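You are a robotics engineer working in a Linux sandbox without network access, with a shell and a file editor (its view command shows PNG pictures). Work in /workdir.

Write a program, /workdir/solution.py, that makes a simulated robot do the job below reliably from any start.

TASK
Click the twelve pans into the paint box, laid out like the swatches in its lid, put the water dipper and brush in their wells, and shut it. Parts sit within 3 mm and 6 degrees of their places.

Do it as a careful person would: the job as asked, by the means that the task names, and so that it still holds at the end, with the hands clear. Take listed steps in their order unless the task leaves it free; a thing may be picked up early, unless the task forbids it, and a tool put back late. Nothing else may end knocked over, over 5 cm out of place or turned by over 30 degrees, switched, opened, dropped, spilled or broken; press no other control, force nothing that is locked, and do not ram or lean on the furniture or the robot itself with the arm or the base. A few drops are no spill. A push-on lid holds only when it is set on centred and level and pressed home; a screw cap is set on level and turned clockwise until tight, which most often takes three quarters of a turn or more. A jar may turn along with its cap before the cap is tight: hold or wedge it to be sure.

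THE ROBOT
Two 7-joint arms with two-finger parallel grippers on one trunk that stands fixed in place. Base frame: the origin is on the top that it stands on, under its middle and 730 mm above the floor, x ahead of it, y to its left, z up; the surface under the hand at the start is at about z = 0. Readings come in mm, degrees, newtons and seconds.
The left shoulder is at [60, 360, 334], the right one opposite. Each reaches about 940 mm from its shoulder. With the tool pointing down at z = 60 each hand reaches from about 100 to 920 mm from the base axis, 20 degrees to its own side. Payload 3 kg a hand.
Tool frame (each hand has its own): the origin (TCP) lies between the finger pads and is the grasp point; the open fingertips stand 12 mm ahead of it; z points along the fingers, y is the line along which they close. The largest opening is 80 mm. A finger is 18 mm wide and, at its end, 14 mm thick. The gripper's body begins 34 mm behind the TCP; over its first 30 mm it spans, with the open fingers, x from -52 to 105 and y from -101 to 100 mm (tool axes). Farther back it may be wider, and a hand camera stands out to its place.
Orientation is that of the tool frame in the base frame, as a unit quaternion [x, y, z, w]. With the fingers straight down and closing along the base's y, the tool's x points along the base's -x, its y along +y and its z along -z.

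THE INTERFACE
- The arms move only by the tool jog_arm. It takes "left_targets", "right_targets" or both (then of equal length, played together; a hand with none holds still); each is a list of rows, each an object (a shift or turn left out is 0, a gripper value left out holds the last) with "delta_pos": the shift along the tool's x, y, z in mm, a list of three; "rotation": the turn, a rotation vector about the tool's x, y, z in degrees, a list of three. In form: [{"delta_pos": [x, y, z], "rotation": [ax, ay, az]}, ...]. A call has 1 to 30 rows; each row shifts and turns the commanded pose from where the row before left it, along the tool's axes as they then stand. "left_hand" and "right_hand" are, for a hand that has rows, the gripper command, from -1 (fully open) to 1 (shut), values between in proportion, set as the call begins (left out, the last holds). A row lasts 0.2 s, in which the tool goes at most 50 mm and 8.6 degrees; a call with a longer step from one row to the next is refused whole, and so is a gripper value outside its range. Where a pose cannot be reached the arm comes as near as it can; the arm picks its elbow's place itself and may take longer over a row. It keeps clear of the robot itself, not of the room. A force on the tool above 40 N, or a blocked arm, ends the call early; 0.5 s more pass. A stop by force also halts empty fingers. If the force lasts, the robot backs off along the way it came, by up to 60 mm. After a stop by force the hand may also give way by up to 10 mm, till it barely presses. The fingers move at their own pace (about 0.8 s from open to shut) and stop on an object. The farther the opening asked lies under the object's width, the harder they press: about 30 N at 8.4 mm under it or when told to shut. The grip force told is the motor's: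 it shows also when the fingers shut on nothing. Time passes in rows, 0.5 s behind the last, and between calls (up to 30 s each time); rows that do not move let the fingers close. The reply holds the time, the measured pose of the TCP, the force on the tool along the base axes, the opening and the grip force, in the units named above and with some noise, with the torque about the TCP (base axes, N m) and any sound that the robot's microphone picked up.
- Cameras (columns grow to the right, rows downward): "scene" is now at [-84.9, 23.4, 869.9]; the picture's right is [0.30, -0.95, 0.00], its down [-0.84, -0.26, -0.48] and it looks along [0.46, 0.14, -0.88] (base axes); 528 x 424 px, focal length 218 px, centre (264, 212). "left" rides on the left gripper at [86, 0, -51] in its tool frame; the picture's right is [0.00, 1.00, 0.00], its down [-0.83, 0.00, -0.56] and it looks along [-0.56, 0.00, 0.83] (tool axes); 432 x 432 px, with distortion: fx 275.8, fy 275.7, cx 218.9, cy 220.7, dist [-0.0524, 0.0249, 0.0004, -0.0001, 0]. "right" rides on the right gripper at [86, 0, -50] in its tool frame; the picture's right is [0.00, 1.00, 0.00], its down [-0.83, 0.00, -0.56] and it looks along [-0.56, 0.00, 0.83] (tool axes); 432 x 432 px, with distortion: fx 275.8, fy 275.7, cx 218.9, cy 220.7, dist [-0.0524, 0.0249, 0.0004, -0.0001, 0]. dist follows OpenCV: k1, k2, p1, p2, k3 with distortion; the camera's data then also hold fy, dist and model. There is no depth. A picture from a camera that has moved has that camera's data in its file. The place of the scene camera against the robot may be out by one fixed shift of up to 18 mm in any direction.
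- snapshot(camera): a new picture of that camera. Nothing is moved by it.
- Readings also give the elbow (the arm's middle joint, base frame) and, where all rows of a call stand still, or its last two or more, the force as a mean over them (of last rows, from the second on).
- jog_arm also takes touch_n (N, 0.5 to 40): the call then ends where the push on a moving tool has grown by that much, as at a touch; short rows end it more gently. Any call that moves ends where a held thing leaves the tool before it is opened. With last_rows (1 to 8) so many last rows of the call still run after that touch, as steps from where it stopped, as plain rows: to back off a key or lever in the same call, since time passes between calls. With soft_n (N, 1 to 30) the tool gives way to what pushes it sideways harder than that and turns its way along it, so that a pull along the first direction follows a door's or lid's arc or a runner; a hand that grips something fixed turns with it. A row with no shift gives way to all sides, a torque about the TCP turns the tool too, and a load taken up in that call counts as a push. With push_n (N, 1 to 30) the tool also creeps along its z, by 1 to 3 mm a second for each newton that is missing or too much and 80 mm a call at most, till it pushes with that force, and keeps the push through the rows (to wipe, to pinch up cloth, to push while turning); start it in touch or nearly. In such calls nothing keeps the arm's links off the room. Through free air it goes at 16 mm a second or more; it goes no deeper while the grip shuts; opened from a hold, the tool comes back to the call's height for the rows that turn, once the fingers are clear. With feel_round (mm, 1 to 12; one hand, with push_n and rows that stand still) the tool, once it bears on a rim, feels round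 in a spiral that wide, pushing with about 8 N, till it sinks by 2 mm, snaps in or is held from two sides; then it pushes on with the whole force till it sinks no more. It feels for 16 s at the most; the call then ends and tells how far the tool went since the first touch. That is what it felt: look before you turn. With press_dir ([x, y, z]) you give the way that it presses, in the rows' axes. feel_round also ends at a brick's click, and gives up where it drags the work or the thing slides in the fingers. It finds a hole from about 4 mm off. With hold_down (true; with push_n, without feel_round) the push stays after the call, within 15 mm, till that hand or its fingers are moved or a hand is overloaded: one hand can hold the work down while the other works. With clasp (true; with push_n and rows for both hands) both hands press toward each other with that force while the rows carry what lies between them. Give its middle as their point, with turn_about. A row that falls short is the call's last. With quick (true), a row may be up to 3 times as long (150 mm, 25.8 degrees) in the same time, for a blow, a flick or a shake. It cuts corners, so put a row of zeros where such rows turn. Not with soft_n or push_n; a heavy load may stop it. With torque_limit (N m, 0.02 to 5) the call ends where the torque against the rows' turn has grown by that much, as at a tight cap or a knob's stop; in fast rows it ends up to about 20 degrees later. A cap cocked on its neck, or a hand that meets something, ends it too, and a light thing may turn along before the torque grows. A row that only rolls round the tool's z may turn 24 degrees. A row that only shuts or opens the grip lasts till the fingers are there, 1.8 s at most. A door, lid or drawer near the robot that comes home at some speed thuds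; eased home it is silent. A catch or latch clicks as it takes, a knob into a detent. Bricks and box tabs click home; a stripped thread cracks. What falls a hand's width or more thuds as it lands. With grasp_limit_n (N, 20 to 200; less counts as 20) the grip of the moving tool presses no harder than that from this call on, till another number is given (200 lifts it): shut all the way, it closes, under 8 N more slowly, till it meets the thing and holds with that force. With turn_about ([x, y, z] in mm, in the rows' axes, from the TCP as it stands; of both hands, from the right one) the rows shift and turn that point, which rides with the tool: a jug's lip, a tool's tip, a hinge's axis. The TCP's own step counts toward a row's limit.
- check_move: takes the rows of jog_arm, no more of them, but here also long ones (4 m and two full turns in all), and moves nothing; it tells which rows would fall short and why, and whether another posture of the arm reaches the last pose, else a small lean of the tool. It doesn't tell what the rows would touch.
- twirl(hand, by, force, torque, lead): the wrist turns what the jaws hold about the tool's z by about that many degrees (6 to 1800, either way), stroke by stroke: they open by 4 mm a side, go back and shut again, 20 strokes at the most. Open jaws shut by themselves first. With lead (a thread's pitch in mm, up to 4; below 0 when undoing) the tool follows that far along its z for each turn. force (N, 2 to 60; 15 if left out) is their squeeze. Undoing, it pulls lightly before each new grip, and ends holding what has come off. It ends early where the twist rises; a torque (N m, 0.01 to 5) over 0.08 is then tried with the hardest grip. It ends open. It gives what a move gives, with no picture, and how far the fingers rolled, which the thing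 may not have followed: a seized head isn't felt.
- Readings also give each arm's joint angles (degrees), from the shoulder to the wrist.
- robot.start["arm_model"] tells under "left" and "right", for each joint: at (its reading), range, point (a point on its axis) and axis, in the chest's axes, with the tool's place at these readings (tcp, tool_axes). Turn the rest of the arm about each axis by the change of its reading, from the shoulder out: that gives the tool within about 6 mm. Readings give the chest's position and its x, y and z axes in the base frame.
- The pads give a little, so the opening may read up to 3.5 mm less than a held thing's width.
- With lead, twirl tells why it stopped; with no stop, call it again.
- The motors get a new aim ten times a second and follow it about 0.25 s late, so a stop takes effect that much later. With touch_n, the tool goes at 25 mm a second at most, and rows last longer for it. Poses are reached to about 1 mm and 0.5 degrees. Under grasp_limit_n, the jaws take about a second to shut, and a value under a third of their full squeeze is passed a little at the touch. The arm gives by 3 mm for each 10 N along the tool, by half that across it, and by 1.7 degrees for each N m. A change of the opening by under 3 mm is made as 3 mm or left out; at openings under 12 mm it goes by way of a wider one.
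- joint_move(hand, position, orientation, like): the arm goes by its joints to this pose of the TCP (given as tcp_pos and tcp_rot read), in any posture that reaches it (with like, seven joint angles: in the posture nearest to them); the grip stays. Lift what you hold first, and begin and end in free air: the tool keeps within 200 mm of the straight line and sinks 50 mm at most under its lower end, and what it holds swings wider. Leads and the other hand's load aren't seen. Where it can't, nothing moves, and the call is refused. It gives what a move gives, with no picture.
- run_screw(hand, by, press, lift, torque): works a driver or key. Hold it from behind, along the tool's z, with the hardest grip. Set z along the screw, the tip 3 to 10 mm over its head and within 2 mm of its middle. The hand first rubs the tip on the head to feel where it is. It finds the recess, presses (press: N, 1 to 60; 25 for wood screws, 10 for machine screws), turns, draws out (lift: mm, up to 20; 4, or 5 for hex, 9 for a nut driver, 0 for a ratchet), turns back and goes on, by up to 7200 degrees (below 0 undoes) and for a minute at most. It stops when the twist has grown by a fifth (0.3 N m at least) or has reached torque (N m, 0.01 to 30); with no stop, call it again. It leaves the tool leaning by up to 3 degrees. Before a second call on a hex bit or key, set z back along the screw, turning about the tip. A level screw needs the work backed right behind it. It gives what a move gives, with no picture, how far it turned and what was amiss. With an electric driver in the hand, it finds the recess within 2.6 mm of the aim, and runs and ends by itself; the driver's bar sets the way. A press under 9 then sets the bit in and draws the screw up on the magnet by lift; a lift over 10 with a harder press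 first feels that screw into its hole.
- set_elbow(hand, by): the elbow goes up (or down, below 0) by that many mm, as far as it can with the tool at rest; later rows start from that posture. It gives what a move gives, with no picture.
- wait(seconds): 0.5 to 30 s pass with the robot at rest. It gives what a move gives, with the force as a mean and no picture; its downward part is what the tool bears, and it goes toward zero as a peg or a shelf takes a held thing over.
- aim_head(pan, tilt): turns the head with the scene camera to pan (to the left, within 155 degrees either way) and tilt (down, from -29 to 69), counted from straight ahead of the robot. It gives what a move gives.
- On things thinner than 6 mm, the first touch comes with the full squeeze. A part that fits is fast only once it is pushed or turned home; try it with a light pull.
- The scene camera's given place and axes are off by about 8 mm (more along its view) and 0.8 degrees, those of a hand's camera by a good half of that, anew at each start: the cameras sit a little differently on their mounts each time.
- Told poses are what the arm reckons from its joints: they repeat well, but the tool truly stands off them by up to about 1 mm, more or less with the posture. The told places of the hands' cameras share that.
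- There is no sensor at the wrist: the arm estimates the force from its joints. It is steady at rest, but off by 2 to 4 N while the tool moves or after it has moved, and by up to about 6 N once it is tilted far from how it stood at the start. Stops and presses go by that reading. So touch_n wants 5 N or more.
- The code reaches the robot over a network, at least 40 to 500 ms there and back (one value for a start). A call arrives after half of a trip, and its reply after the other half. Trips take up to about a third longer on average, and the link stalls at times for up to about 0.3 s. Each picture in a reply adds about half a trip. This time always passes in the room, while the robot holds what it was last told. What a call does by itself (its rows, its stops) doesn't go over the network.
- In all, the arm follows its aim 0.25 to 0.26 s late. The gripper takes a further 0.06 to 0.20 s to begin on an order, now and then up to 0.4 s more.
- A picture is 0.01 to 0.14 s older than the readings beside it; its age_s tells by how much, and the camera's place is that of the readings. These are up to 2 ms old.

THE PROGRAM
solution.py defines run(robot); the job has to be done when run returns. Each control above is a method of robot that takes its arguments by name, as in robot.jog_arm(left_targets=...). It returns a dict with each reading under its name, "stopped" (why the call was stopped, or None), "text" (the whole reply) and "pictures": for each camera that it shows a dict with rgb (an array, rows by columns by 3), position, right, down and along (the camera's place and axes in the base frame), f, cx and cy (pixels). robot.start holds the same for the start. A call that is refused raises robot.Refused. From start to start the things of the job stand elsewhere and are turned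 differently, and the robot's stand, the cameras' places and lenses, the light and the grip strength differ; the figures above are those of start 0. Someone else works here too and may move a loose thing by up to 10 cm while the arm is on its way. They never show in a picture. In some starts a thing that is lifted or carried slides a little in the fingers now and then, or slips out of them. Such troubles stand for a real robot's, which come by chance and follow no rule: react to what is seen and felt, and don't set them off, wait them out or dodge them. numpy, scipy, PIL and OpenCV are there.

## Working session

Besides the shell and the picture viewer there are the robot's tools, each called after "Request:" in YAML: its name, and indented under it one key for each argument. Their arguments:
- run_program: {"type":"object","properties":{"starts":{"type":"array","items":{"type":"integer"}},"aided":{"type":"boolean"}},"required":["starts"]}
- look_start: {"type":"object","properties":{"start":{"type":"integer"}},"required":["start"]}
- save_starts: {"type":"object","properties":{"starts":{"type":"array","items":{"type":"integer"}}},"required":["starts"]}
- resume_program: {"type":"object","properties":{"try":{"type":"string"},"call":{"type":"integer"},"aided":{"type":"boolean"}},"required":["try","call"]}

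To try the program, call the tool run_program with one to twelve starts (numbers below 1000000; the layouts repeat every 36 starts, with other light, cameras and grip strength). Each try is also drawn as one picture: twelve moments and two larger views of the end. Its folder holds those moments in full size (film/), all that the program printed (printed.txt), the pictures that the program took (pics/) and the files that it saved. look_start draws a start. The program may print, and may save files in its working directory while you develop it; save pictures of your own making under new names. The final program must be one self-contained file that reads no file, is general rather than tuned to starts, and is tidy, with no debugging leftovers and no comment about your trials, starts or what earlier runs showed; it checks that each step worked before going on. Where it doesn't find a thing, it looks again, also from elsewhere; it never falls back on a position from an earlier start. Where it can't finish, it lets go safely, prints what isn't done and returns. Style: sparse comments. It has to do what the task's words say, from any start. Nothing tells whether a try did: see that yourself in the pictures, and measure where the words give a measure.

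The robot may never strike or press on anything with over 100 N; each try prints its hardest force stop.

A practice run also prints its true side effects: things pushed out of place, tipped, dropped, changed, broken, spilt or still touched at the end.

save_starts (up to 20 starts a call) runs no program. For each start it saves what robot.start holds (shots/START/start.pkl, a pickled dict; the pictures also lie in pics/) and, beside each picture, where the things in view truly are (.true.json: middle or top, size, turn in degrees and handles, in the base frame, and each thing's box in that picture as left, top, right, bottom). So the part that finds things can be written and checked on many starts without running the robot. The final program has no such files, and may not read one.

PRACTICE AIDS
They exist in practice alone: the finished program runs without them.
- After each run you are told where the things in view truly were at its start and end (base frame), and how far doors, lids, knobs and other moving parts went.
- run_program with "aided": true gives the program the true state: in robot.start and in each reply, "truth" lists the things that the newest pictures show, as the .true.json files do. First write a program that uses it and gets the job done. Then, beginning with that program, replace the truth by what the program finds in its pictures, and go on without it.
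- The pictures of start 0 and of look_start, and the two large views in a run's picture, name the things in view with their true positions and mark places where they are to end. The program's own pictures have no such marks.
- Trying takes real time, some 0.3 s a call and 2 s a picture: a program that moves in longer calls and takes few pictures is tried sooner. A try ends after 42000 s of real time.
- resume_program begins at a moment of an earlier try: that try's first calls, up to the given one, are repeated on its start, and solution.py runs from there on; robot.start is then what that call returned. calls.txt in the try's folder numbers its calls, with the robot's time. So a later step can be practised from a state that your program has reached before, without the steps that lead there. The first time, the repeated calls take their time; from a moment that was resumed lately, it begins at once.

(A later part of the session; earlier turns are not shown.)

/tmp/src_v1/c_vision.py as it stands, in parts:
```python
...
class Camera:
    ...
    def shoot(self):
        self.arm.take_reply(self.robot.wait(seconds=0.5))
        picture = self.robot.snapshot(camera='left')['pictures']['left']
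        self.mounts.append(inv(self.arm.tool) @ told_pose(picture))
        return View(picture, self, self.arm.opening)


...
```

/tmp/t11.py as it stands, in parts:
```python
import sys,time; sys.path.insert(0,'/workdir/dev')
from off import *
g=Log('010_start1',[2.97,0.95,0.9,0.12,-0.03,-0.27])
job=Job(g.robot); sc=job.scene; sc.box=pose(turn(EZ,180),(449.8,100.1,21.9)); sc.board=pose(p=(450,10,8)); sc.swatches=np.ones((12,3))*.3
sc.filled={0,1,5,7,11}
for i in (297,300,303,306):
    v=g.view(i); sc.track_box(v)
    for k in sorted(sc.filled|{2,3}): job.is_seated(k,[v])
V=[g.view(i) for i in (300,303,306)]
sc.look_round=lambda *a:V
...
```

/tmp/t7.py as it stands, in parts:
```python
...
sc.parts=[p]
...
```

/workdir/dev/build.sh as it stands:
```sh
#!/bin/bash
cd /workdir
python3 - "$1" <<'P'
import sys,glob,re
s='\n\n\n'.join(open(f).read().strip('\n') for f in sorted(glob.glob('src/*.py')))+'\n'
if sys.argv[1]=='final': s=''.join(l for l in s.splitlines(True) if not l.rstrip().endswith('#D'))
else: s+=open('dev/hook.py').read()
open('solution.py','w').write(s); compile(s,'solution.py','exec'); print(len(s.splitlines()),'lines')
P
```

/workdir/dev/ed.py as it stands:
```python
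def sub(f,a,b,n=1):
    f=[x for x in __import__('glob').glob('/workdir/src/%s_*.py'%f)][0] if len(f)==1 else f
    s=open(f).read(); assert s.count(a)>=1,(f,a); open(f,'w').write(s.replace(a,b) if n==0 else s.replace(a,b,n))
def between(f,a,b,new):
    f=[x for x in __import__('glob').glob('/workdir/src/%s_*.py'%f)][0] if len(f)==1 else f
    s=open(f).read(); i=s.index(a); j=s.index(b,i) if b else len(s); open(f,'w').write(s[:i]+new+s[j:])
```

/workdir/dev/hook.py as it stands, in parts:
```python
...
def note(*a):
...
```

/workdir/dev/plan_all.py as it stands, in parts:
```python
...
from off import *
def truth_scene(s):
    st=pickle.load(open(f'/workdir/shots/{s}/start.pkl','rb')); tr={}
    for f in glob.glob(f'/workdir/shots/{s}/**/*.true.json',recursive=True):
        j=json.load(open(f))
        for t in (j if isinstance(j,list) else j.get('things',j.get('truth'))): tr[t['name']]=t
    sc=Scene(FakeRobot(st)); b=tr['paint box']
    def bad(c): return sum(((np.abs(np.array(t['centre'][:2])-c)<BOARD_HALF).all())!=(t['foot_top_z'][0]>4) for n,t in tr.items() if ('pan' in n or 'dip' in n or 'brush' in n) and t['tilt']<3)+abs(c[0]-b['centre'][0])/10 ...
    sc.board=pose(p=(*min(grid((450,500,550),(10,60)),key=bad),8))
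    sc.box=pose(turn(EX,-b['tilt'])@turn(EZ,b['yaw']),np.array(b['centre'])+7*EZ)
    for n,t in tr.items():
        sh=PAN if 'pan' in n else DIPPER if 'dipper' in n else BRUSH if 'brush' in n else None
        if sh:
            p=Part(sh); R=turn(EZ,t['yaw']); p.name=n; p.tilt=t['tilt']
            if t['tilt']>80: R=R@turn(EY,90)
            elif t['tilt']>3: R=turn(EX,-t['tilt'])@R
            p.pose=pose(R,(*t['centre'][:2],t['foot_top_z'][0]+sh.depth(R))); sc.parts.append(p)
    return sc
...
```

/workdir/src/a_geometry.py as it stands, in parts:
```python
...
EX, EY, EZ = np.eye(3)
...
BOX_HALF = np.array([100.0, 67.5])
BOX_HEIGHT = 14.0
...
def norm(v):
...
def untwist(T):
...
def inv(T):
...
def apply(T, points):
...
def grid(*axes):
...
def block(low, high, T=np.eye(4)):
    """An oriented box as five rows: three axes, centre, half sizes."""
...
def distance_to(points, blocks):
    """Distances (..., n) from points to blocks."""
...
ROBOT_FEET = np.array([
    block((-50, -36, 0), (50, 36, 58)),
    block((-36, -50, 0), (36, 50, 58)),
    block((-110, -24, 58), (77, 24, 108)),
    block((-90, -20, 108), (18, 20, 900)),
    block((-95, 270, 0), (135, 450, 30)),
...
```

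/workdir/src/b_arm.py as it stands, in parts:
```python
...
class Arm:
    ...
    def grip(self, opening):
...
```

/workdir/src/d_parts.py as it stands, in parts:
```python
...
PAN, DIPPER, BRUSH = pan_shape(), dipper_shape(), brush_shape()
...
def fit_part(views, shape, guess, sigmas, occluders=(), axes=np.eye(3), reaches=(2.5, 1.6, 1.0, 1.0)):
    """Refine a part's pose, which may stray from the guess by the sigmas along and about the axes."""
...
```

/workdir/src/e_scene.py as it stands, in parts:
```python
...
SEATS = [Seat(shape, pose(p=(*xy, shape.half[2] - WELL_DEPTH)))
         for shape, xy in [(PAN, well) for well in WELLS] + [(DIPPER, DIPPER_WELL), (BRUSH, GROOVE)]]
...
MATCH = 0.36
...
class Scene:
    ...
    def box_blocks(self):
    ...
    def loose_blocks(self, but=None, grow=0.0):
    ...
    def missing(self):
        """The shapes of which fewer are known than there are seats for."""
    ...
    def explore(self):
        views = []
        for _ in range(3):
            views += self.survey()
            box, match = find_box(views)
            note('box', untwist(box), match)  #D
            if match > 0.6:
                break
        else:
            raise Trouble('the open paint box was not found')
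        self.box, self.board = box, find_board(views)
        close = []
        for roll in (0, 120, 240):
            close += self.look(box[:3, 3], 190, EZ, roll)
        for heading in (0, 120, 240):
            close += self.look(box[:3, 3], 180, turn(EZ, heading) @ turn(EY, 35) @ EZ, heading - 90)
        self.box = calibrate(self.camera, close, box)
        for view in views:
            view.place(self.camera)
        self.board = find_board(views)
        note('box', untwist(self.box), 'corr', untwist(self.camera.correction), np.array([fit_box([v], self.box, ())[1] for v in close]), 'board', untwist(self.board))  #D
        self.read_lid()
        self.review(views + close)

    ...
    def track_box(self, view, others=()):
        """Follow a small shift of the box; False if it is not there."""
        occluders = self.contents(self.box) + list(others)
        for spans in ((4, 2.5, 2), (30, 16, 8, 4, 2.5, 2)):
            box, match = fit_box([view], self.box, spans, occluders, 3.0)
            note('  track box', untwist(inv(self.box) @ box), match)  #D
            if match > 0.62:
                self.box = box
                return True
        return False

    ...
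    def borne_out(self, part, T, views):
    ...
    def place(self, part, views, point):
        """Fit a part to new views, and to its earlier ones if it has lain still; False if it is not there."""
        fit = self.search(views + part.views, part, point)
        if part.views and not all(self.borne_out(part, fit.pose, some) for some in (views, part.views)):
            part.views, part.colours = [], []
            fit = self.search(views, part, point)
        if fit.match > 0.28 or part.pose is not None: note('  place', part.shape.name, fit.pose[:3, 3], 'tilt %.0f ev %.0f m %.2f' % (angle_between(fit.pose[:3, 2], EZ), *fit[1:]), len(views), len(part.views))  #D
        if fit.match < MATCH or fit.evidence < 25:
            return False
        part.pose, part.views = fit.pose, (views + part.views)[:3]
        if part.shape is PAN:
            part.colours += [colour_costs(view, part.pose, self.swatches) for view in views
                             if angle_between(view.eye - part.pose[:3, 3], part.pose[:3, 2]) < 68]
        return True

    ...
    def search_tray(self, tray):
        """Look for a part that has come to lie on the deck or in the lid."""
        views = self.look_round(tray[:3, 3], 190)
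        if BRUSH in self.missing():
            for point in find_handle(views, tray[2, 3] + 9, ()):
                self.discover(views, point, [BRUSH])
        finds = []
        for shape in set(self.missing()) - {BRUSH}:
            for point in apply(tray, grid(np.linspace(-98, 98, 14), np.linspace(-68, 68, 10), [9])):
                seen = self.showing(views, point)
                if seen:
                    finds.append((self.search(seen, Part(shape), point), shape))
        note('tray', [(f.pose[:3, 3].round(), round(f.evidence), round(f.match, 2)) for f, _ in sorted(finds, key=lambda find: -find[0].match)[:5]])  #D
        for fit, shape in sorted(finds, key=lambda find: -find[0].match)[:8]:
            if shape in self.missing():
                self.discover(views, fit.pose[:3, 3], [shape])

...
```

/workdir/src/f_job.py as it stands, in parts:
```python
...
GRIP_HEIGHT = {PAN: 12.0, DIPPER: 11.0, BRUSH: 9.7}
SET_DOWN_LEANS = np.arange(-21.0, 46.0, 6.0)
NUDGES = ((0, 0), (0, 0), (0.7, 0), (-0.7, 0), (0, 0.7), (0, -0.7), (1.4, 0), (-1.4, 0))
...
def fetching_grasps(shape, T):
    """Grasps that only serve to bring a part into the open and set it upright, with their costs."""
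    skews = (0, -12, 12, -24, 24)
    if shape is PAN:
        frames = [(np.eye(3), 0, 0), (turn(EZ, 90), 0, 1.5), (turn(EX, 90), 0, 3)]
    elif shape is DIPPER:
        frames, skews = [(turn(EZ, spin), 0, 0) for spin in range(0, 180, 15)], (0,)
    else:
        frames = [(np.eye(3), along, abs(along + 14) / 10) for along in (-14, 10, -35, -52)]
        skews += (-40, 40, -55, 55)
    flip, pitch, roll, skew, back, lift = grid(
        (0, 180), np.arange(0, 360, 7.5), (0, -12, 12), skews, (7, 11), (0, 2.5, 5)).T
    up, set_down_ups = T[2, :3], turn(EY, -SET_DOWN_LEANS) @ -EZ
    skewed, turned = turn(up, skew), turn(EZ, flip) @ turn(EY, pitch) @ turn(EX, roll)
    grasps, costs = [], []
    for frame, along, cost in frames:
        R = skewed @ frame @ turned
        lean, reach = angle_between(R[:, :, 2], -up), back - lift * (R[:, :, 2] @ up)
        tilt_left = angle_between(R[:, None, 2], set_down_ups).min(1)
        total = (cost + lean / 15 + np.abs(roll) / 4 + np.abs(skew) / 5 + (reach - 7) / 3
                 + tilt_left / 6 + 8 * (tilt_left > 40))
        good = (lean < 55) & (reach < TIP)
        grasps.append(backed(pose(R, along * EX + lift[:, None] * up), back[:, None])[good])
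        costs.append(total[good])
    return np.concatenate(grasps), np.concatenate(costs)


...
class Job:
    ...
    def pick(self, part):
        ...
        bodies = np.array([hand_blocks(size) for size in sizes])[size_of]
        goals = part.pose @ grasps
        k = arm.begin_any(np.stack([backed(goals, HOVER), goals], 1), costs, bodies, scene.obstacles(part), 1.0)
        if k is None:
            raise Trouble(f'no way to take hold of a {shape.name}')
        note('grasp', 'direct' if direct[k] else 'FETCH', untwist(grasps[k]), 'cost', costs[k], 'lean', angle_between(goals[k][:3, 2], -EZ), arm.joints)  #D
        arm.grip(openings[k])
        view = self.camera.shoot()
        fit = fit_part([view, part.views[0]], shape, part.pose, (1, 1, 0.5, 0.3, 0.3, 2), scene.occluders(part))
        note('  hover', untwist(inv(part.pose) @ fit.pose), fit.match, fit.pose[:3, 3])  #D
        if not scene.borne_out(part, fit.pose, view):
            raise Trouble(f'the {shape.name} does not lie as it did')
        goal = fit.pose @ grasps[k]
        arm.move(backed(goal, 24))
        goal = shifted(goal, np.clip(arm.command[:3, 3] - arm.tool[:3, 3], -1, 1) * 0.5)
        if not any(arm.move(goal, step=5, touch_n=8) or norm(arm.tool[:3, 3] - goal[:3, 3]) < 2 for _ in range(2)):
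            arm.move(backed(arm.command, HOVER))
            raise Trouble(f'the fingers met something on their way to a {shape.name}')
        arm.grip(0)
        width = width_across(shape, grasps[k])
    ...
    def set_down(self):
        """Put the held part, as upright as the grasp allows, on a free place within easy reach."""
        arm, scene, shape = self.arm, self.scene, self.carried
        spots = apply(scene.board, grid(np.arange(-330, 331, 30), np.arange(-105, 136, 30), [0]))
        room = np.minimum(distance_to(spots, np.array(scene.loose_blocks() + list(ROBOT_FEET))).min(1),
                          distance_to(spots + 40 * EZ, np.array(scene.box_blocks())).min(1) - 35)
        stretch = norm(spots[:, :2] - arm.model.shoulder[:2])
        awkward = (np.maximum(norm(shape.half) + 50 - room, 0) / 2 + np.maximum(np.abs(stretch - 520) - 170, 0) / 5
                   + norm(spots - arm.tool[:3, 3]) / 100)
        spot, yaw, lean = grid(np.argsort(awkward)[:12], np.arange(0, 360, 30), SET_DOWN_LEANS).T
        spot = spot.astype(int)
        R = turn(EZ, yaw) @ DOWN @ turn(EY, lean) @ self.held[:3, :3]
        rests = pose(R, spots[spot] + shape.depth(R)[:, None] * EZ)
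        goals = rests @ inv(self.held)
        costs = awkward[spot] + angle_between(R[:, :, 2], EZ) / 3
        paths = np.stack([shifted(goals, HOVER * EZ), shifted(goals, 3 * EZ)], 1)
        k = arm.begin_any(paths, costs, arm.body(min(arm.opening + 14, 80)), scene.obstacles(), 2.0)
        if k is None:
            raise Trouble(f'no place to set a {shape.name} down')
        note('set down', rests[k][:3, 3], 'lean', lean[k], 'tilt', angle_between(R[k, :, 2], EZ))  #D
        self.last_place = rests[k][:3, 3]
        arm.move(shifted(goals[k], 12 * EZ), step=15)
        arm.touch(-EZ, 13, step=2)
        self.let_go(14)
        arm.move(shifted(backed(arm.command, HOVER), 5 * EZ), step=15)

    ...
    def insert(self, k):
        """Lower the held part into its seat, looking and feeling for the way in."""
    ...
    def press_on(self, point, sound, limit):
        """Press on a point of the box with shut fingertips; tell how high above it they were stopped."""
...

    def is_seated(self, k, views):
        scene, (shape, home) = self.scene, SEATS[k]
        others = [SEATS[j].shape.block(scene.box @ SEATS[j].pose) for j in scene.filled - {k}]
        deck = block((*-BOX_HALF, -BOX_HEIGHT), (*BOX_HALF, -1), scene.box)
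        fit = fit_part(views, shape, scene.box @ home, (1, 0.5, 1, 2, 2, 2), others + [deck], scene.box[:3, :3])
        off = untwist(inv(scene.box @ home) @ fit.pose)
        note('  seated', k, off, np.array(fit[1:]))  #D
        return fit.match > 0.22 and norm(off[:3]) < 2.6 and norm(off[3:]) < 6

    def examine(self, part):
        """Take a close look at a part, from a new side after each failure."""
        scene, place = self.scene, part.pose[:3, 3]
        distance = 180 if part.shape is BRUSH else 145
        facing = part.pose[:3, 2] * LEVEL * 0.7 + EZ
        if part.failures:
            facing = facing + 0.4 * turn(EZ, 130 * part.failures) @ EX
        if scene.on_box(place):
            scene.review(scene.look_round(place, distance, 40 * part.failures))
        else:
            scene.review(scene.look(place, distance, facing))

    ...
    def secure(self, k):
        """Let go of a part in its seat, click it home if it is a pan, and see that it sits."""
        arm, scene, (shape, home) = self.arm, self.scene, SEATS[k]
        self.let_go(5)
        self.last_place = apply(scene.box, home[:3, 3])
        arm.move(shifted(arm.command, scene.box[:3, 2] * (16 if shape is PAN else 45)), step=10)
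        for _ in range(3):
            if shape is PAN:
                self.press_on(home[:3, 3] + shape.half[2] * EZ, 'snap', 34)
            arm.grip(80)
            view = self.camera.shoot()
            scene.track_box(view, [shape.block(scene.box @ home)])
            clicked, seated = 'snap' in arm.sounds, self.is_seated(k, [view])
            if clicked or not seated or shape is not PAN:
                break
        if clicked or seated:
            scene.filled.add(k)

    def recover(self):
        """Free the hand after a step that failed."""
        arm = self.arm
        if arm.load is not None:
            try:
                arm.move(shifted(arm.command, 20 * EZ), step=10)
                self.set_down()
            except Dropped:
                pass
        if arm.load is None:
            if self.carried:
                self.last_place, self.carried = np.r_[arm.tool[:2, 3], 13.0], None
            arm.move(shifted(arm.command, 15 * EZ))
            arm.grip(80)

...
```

```bash
cd /workdir && cat > /tmp/e3.py <<'E'
import sys; sys.path.insert(0,'/workdir/dev')
from ed import *
sub('e','-find[0].match','-find[0].evidence',0)
sub('e','fit.evidence < 25:','fit.evidence < 25 * len(views):')
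sub('e','''        for fit, shape in sorted(finds, key=lambda find: -find[0].evidence)[:8]:
            if shape in self.missing():''','''        for fit, shape in sorted(finds, key=lambda find: -find[0].evidence):
            if shape in self.missing() and fit.match > MATCH and fit.evidence > 50:''')
sub('e','            if match > 0.62:\n','            if match > (0.3 if norm(untwist(inv(self.box) @ box)) < 1.5 else 0.62):\n')
between('f','        for _ in range(3):\n            if shape is PAN:','    def recover(','''        for _ in range(3 if shape is PAN else 0):
            if self.press_on(home[:3, 3] + shape.half[2] * EZ, 'snap', 34) > 3.5 or 'snap' in arm.sounds:
                break
        arm.grip(80)
        view = self.camera.shoot()
        scene.track_box(view, [shape.block(scene.box @ home)])
        if self.is_seated(k, view) or 'snap' in arm.sounds:
            scene.filled.add(k)

''')
between('f','    def is_seated(','    def examine(','''    def is_seated(self, k, view):
        scene, (shape, home) = self.scene, SEATS[k]
        others = [SEATS[j].shape.block(scene.box @ SEATS[j].pose) for j in scene.filled - {k}]
        deck = block((*-BOX_HALF, -BOX_HEIGHT), (*BOX_HALF, -1), scene.box)
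        fit = fit_part([view], shape, scene.box @ home, (1, 0.5, 1, 2, 2, 2), others + [deck], scene.box[:3, :3])
        off = untwist(inv(scene.box @ home) @ fit.pose)
        note('  seated', k, off, np.array(fit[1:]))  #D
        return fit.match > 0.25 and fit.evidence > 25 and norm(off[:3]) < PLAY[shape] and norm(off[3:]) < 5

''')
sub('f','self.is_seated(k, [view])','self.is_seated(k, view)',0)
sub('f','SET_DOWN_LEANS =','PLAY = {PAN: 1.0, DIPPER: 1.8, BRUSH: 2.8}\nSET_DOWN_LEANS =')
sub('f','''    skews = (0, -12, 12, -24, 24)
''','''    skews = (0, -12, 12, -24, 24, -39, 39)
''')
sub('f','''for along in (-14, 10, -35, -52)]
        skews += (-40, 40, -55, 55)''','''for along in (-14, 10, -35, -52, 38)]
        skews += (-55, 55)''')
between('f','        spots = apply(scene.board','        stretch = norm','''        spots = apply(scene.board, grid(np.arange(-330, 331, 30), np.arange(-75, 136, 30), [0]))
        spots = spots[spots[:, 0] > 220]
        tall = np.array(scene.box_blocks() + list(ROBOT_FEET))
        room = np.minimum(distance_to(spots, np.array(scene.loose_blocks() + list(tall))).min(1),
                          distance_to(spots + 40 * EZ, tall).min(1) - 40)
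''')
sub('f','if not scene.borne_out(part, fit.pose, view):\n','if not scene.borne_out(part, fit.pose, [view]) and part.failures < 2:\n')
sub('f','fit = fit_part([view, part.views[0]], shape','fit = fit_part([view] + part.views[:2], shape')
E
python3 /tmp/e3.py; python3 /tmp/t11.py | grep -v -E "seated|track"; sed -i 's/def truth_scene(s):/def truth_scene(s):/' dev/plan_all.py; python3 /tmp/t7.py 2>&1 | tail -3; python3 dev/plan_all.py
```

```text
    gap,l,q1=arm.route(P[k,0],q)
    ^^^^^^^^
TypeError: cannot unpack non-iterable NoneType object
0 14 2.6s lid 14 [[45, 0, 30, 15]] NONE red pa [222. 334.] t0|f|f
1 14 2.4s lid 54 [[-45, 180, 30, 0]] f|f|f|purple [64. 57.] t25 c9 l25
2 14 2.3s lid 46 [[45, 0, 30, 0]] f|f|f|f|f|waterc [862. -39.] t0 c16 l30
3 14 2.2s lid 56 [[-45, 180, 30, 0]] f|gray p [866. 190.] t90 c18 l14|f|f
4 14 2.4s lid 54 [[-45, 180, 30, 0]] f|f|f
5 14 2.4s lid 54 [[-45, 180, 30, 0]] f|f|f
6 14 2.3s lid 54 [[-45, 180, 30, 0]] f|f|f|f
7 14 2.3s lid 55 [[-45, 180, 30, 0]] f|f|f|f
8 14 2.5s lid 54 [[-45, 180, 30, 0]] f|f|f|f|f|f|f
9 14 2.2s lid 56 [[-45, 180, 30, 0]] f|f|f|f|f
10 13 2.0s lid 56 [[-45, 180, 30, 0]] f|f|f|f
11 14 2.3s lid 54 [[-45, 180, 30, 0]] f|f|f|teal p [ 56. 134.] t90 c24 l0
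12 14 2.2s lid 56 [[-45, 180, 30, 0]] f|f|f|f|f
13 14 2.4s lid 53 [[-45, 180, 30, 0]] f|f|f|f
14 13 2.1s lid 48 [[45, 0, 30, 0]] f|NONE waterc [865. -46.] t0
15 14 2.4s lid 39 [[45, 0, 30, 15]] f|f|f|NONE gray p [904. 183.] t31|f|waterc [835. -37.] t0 c15 l30
16 14 2.2s lid 54 [[-45, 180, 30, 0]] f|f|f|f
17 14 2.2s lid 56 [[-45, 180, 30, 0]] f|f|f|f
18 14 2.3s lid 54 [[-45, 180, 30, 0]] f|f|f|f|f
19 14 1.9s lid 56 [[-45, 180, 30, 0]] f|f|f|beige  [926. 246.] t90 c35 l45
20 14 2.0s lid 56 [[-45, 180, 30, 0]] f|f|f
21 14 2.0s lid 54 [[-45, 180, 30, 0]] f|f|f|f|f
22 14 2.2s lid 54 [[-45, 180, 30, 0]] f|f|f|f
23 12 1.9s lid 55 [[-45, 180, 30, 0]] f|f|f|f
24 14 2.3s lid 59 [[-45, 180, 30, 0]] f|f|f|f
25 14 2.1s lid 56 [[-45, 180, 30, 0]] f|f|f
26 14 2.2s lid 55 [[-45, 180, 30, 0]] f|f|f
27 14 2.4s lid 54 [[-45, 180, 30, 0]] f|f|f
28 14 2.2s lid 56 [[-45, 180, 30, 0]] f|beige  [849. 197.] t90 c18 l14|waterc [799. -85.] t0 c9 l23
29 14 2.3s lid 54 [[-45, 180, 30, 0]] f|f|f
30 14 2.0s lid 40 [[-45, 180, 30, 0]] f|f|f|f
31 14 2.1s lid 56 [[-45, 180, 30, 0]] f|f|f|f|f
32 9 1.4s lid 27 [[45, 180, 30, 0]] f|f|f
33 14 2.4s lid 49 [[-45, 180, 30, 0]] f|f|f|f|f
34 14 2.3s lid 54 [[-45, 180, 30, 0]] f|f|f|f|f
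35 11 1.9s lid 55 [[-45, 180, 30, 0]] f|f|f|f|NONE waterc [862. -14.] t0Traceback (most recent call last):
  File "/tmp/t11.py", line 8, in <module>
    for k in sorted(sc.filled|{2,3}): job.is_seated(k,[v])
                                      ~~~~~~~~~~~~~^^^^^^^
  File "/workdir/src/f_job.py", line 242, in is_seated
    fit = fit_part([view], shape, scene.box @ home, (1, 0.5, 1, 2, 2, 2), others + [deck], scene.box[:3, :3])
  File "/workdir/src/d_parts.py", line 156, in fit_part
    np.concatenate(a) for a in zip(*(part_edges(v, shape, T, reach, occluders) for v in views)))
                               ~~~^^^^^^^^^^^^^^^^^^^^^^^^^^^^^^^^^^^^^^^^^^^^^^^^^^^^^^^^^^^^^
  File "/workdir/src/d_parts.py", line 156, in <genexpr>
    np.concatenate(a) for a in zip(*(part_edges(v, shape, T, reach, occluders) for v in views)))
                                     ~~~~~~~~~~^^^^^^^^^^^^^^^^^^^^^^^^^^^^^^^
  File "/workdir/src/d_parts.py", line 136, in part_edges
    points, spans, outward, weight = shape.edges(T, view.eye)
                                                    ^^^^^^^^
AttributeError: 'list' object has no attribute 'eye'
```

```bash
cd /workdir && sed -i 's/job.is_seated(k,\[v\])/job.is_seated(k,v)/' /tmp/t11.py && python3 /tmp/t11.py | grep -v -E "seated|track" | cut -c1-250; dev/build.sh dev; python3 -m pyflakes solution.py 2>&1 | head
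```

```text
tray [(array([406.,  56.,  27.]), 152, np.float64(0.56)), (array([406.,  56.,  27.]), 152, np.float64(0.56)), (array([406.,  56.,  27.]), 152, np.float64(0.56)), (array([406.,  56.,  27.]), 152, np.float64(0.56)), (array([531.,  57.,  26.]), 147, np.
  place pan [406.23  56.4   26.76] tilt 26 ev 152 m 0.56 3 0
  place pan [406.23  56.4   26.77] tilt 26 ev 152 m 0.56 3 0
  place pan [406.23  56.4   26.76] tilt 26 ev 152 m 0.56 3 0
  place pan [406.23  56.4   26.76] tilt 26 ev 152 m 0.56 3 0
  place pan [530.18  56.92  26.89] tilt 16 ev 154 m 0.59 3 0
  place pan [529.81  56.62  27.24] tilt 15 ev 159 m 0.58 3 0
  place pan [530.66  56.76  26.49] tilt 17 ev 147 m 0.48 3 0
  place pan [455.04  56.54  26.71] tilt 90 ev 98 m 0.44 3 0
  place pan [431.12  53.78  26.59] tilt 180 ev 49 m 0.47 3 0
  place pan [431.12  53.74  26.59] tilt 180 ev 48 m 0.47 3 0
  place pan [479.33  55.33  20.89] tilt 180 ev 63 m 0.39 3 0
  place pan [479.31  55.33  20.91] tilt 180 ev 63 m 0.39 3 0
  place pan [430.77  54.42  25.56] tilt 169 ev 52 m 0.44 3 0
63.89467692375183 [array([455.04,  56.54,  26.71])]
tray [(array([406.,  56.,  27.]), 248, np.float64(0.78)), (array([406.,  56.,  27.]), 248, np.float64(0.78)), (array([406.,  56.,  27.]), 248, np.float64(0.78)), (array([406.,  56.,  27.]), 248, np.float64(0.77)), (array([531.,  57.,  26.]), 220, np.
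  place pan [406.2   56.42  26.77] tilt 26 ev 248 m 0.78 3 0
  place pan [531.51  56.68  26.21] tilt 24 ev 219 m 0.76 3 0
  place pan [507.11 105.75  26.33] tilt 20 ev 184 m 0.71 3 0
  place pan [455.04  56.54  26.71] tilt 90 ev 98 m 0.44 3 0
  place pan [479.33  55.33  20.89] tilt 180 ev 63 m 0.39 3 0
  place pan [430.89  54.22  25.37] tilt 170 ev 53 m 0.51 3 0
  place pan [479.31  55.33  20.91] tilt 180 ev 63 m 0.39 3 0
59.84296488761902 [array([406.2 ,  56.42,  26.77]), array([531.51,  56.68,  26.21]), array([507.11, 105.75,  26.33]), array([455.04,  56.54,  26.71])]
tray [(array([435., -12.,  39.]), 49, np.float64(0.31)), (array([537.,  16.,  29.]), 30, np.float64(0.17)), (array([523.,  14.,  24.]), 27, np.float64(0.08)), (array([367.,  27.,  28.]), 26, np.float64(0.27)), (array([504., -11.,  37.]), 24, np.float
8.170433759689331
tray [(array([426.,  85.,  48.]), 51, np.float64(0.26)), (array([426.,  85.,  48.]), 51, np.float64(0.26)), (array([452.,  57.,  36.]), 50, np.float64(0.4)), (array([472., 160.,  47.]), 48, np.float64(0.44)), (array([471., 160.,  47.]), 48, np.float6
28.509878635406494
1740 lines
python3.13: No module named pyflakes
```

Request:
run_program:
  starts: [1,2]
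  aided: true

```text
start 1: the program ran to its end; ended at 713 s after 638 calls; force stops 0; side effects: none; picture: runs/011_start1/film.png
truly, at the start (base frame, mm): paint box middle [450.0, 100.0, 15.0], turned -180.0 degrees; water dipper middle [214.0, -91.0, 17.0], turned -175.0 degrees; watercolor brush middle [706.0, -66.0, 14.0], turned -63.0 degrees; yellow paint pan middle [270.0, 62.0, 15.0], turned 132.0 degrees; orange paint pan middle [208.0, 65.0, 15.0], turned 60.0 degrees; red paint pan middle [115.0, 235.0, 7.0], turned 46.0 degrees; pink paint pan middle [681.0, 74.0, 15.0], turned 130.0 degrees; purple paint pan middle [64.0, 57.0, 13.0], turned -106.0 degrees; blue paint pan middle [554.0, 249.0, 7.0], turned -30.0 degrees; teal paint pan middle [115.0, 101.0, 15.0], turned -157.0 degrees; green paint pan middle [575.0, 184.0, 12.0], turned -167.0 degrees; beige paint pan middle [761.0, 96.0, 15.0], turned 93.0 degrees; brown paint pan middle [660.0, 226.0, 7.0], turned 162.0 degrees; gray paint pan middle [767.0, 161.0, 15.0], turned -139.0 degrees; black paint pan middle [404.0, 243.0, 7.0], turned 100.0 degrees; paint box lid middle [450.0, -35.0, 46.0], turned to 150.0 degrees (shut 0.0, open 150.0)
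truly, at the end (base frame, mm): paint box middle [451.0, 100.0, 15.0], turned -180.0 degrees; water dipper middle [214.0, -91.0, 17.0], turned -175.0 degrees; watercolor brush middle [706.0, -66.0, 14.0], turned -63.0 degrees; red paint pan middle [115.0, 235.0, 7.0], turned 46.0 degrees; blue paint pan middle [411.0, 56.0, 24.0], turned -180.0 degrees; teal paint pan middle [188.0, 108.0, 15.0], turned -178.0 degrees; black paint pan middle [411.0, 106.0, 24.0], turned 0.0 degrees; paint box lid middle [451.0, -35.0, 46.0], turned to 150.0 degrees (shut 0.0, open 150.0); green project board middle [450.0, 10.0, 4.0], turned -180.0 degrees; paint box leaflet middle [423.0, -272.0, 133.0], turned -177.0 degrees
truly, parts that move: paint box lid turns from 0 (shut) to 150 (open) degrees: 150 at the start, 150 to 150 on the way, 150 at the end
Trying again: the pan has slid in the fingers.
Trying again: the pan has slid in the fingers.
Trying again: the pan does not lie as it did.
Trying again: the pan has slid in the fingers.
Trying again: no way to carry a pan to its well.
Stopped: no place to set a pan down.
Not done: 2 pan not in place, 1 dipper not in place, 1 brush not in place, lid not shut.
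cpu 46 s, wall 716 s, 639 calls, 80 pictures

start 2: the program ran to its end; ended at 414 s after 319 calls; force stops 0; side effects: none; picture: runs/011_start2/film.png
truly, at the start (base frame, mm): paint box middle [574.0, 199.0, 12.0], turned -6.0 degrees; water dipper middle [293.0, -14.0, 17.0], turned 149.0 degrees; watercolor brush middle [862.0, -39.0, 14.0], turned 28.0 degrees; yellow paint pan middle [612.0, 53.0, 15.0], turned -137.0 degrees; orange paint pan middle [244.0, 278.0, 7.0], turned -160.0 degrees; red paint pan middle [240.0, 50.0, 15.0], turned -37.0 degrees; pink paint pan middle [691.0, 88.0, 15.0], turned -145.0 degrees; purple paint pan middle [174.0, 153.0, 15.0], turned 63.0 degrees; blue paint pan middle [712.0, 307.0, 7.0], turned -160.0 degrees; teal paint pan middle [284.0, 146.0, 15.0], turned -169.0 degrees; green paint pan middle [720.0, 179.0, 13.0], turned 154.0 degrees; beige paint pan middle [851.0, 236.0, 7.0], turned -77.0 degrees; brown paint pan middle [762.0, 90.0, 15.0], turned -71.0 degrees; gray paint pan middle [897.0, 93.0, 15.0], turned -119.0 degrees; black paint pan middle [427.0, 240.0, 7.0], turned 86.0 degrees; paint box lid middle [588.0, 335.0, 34.0], turned to 150.0 degrees (shut 0.0, open 150.0)
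truly, at the end (base frame, mm): water dipper middle [293.0, -14.0, 17.0], turned 149.0 degrees; watercolor brush middle [862.0, -39.0, 14.0], turned 28.0 degrees; orange paint pan middle [244.0, 278.0, 7.0], turned -160.0 degrees; red paint pan middle [240.0, 50.0, 15.0], turned -37.0 degrees; purple paint pan middle [174.0, 153.0, 15.0], turned 63.0 degrees; teal paint pan middle [285.0, 146.0, 15.0], turned -169.0 degrees; brown paint pan middle [762.0, 90.0, 15.0], turned -71.0 degrees; gray paint pan middle [897.0, 93.0, 15.0], turned -119.0 degrees; green project board middle [550.0, 10.0, 4.0], turned 180.0 degrees; paint box lid middle [589.0, 335.0, 34.0], turned to 150.0 degrees (shut 0.0, open 150.0)
truly, parts that move: paint box lid turns from 0 (shut) to 150 (open) degrees: 150 at the start, 141.9 to 150 on the way, 150 at the end
Trying again: no way to carry a pan to its well.
Stopped: no place to set a pan down.
Not done: 7 pan not in place, 1 dipper not in place, 1 brush not in place, lid not shut.
cpu 29 s, wall 407 s, 320 calls, 43 pictures
```

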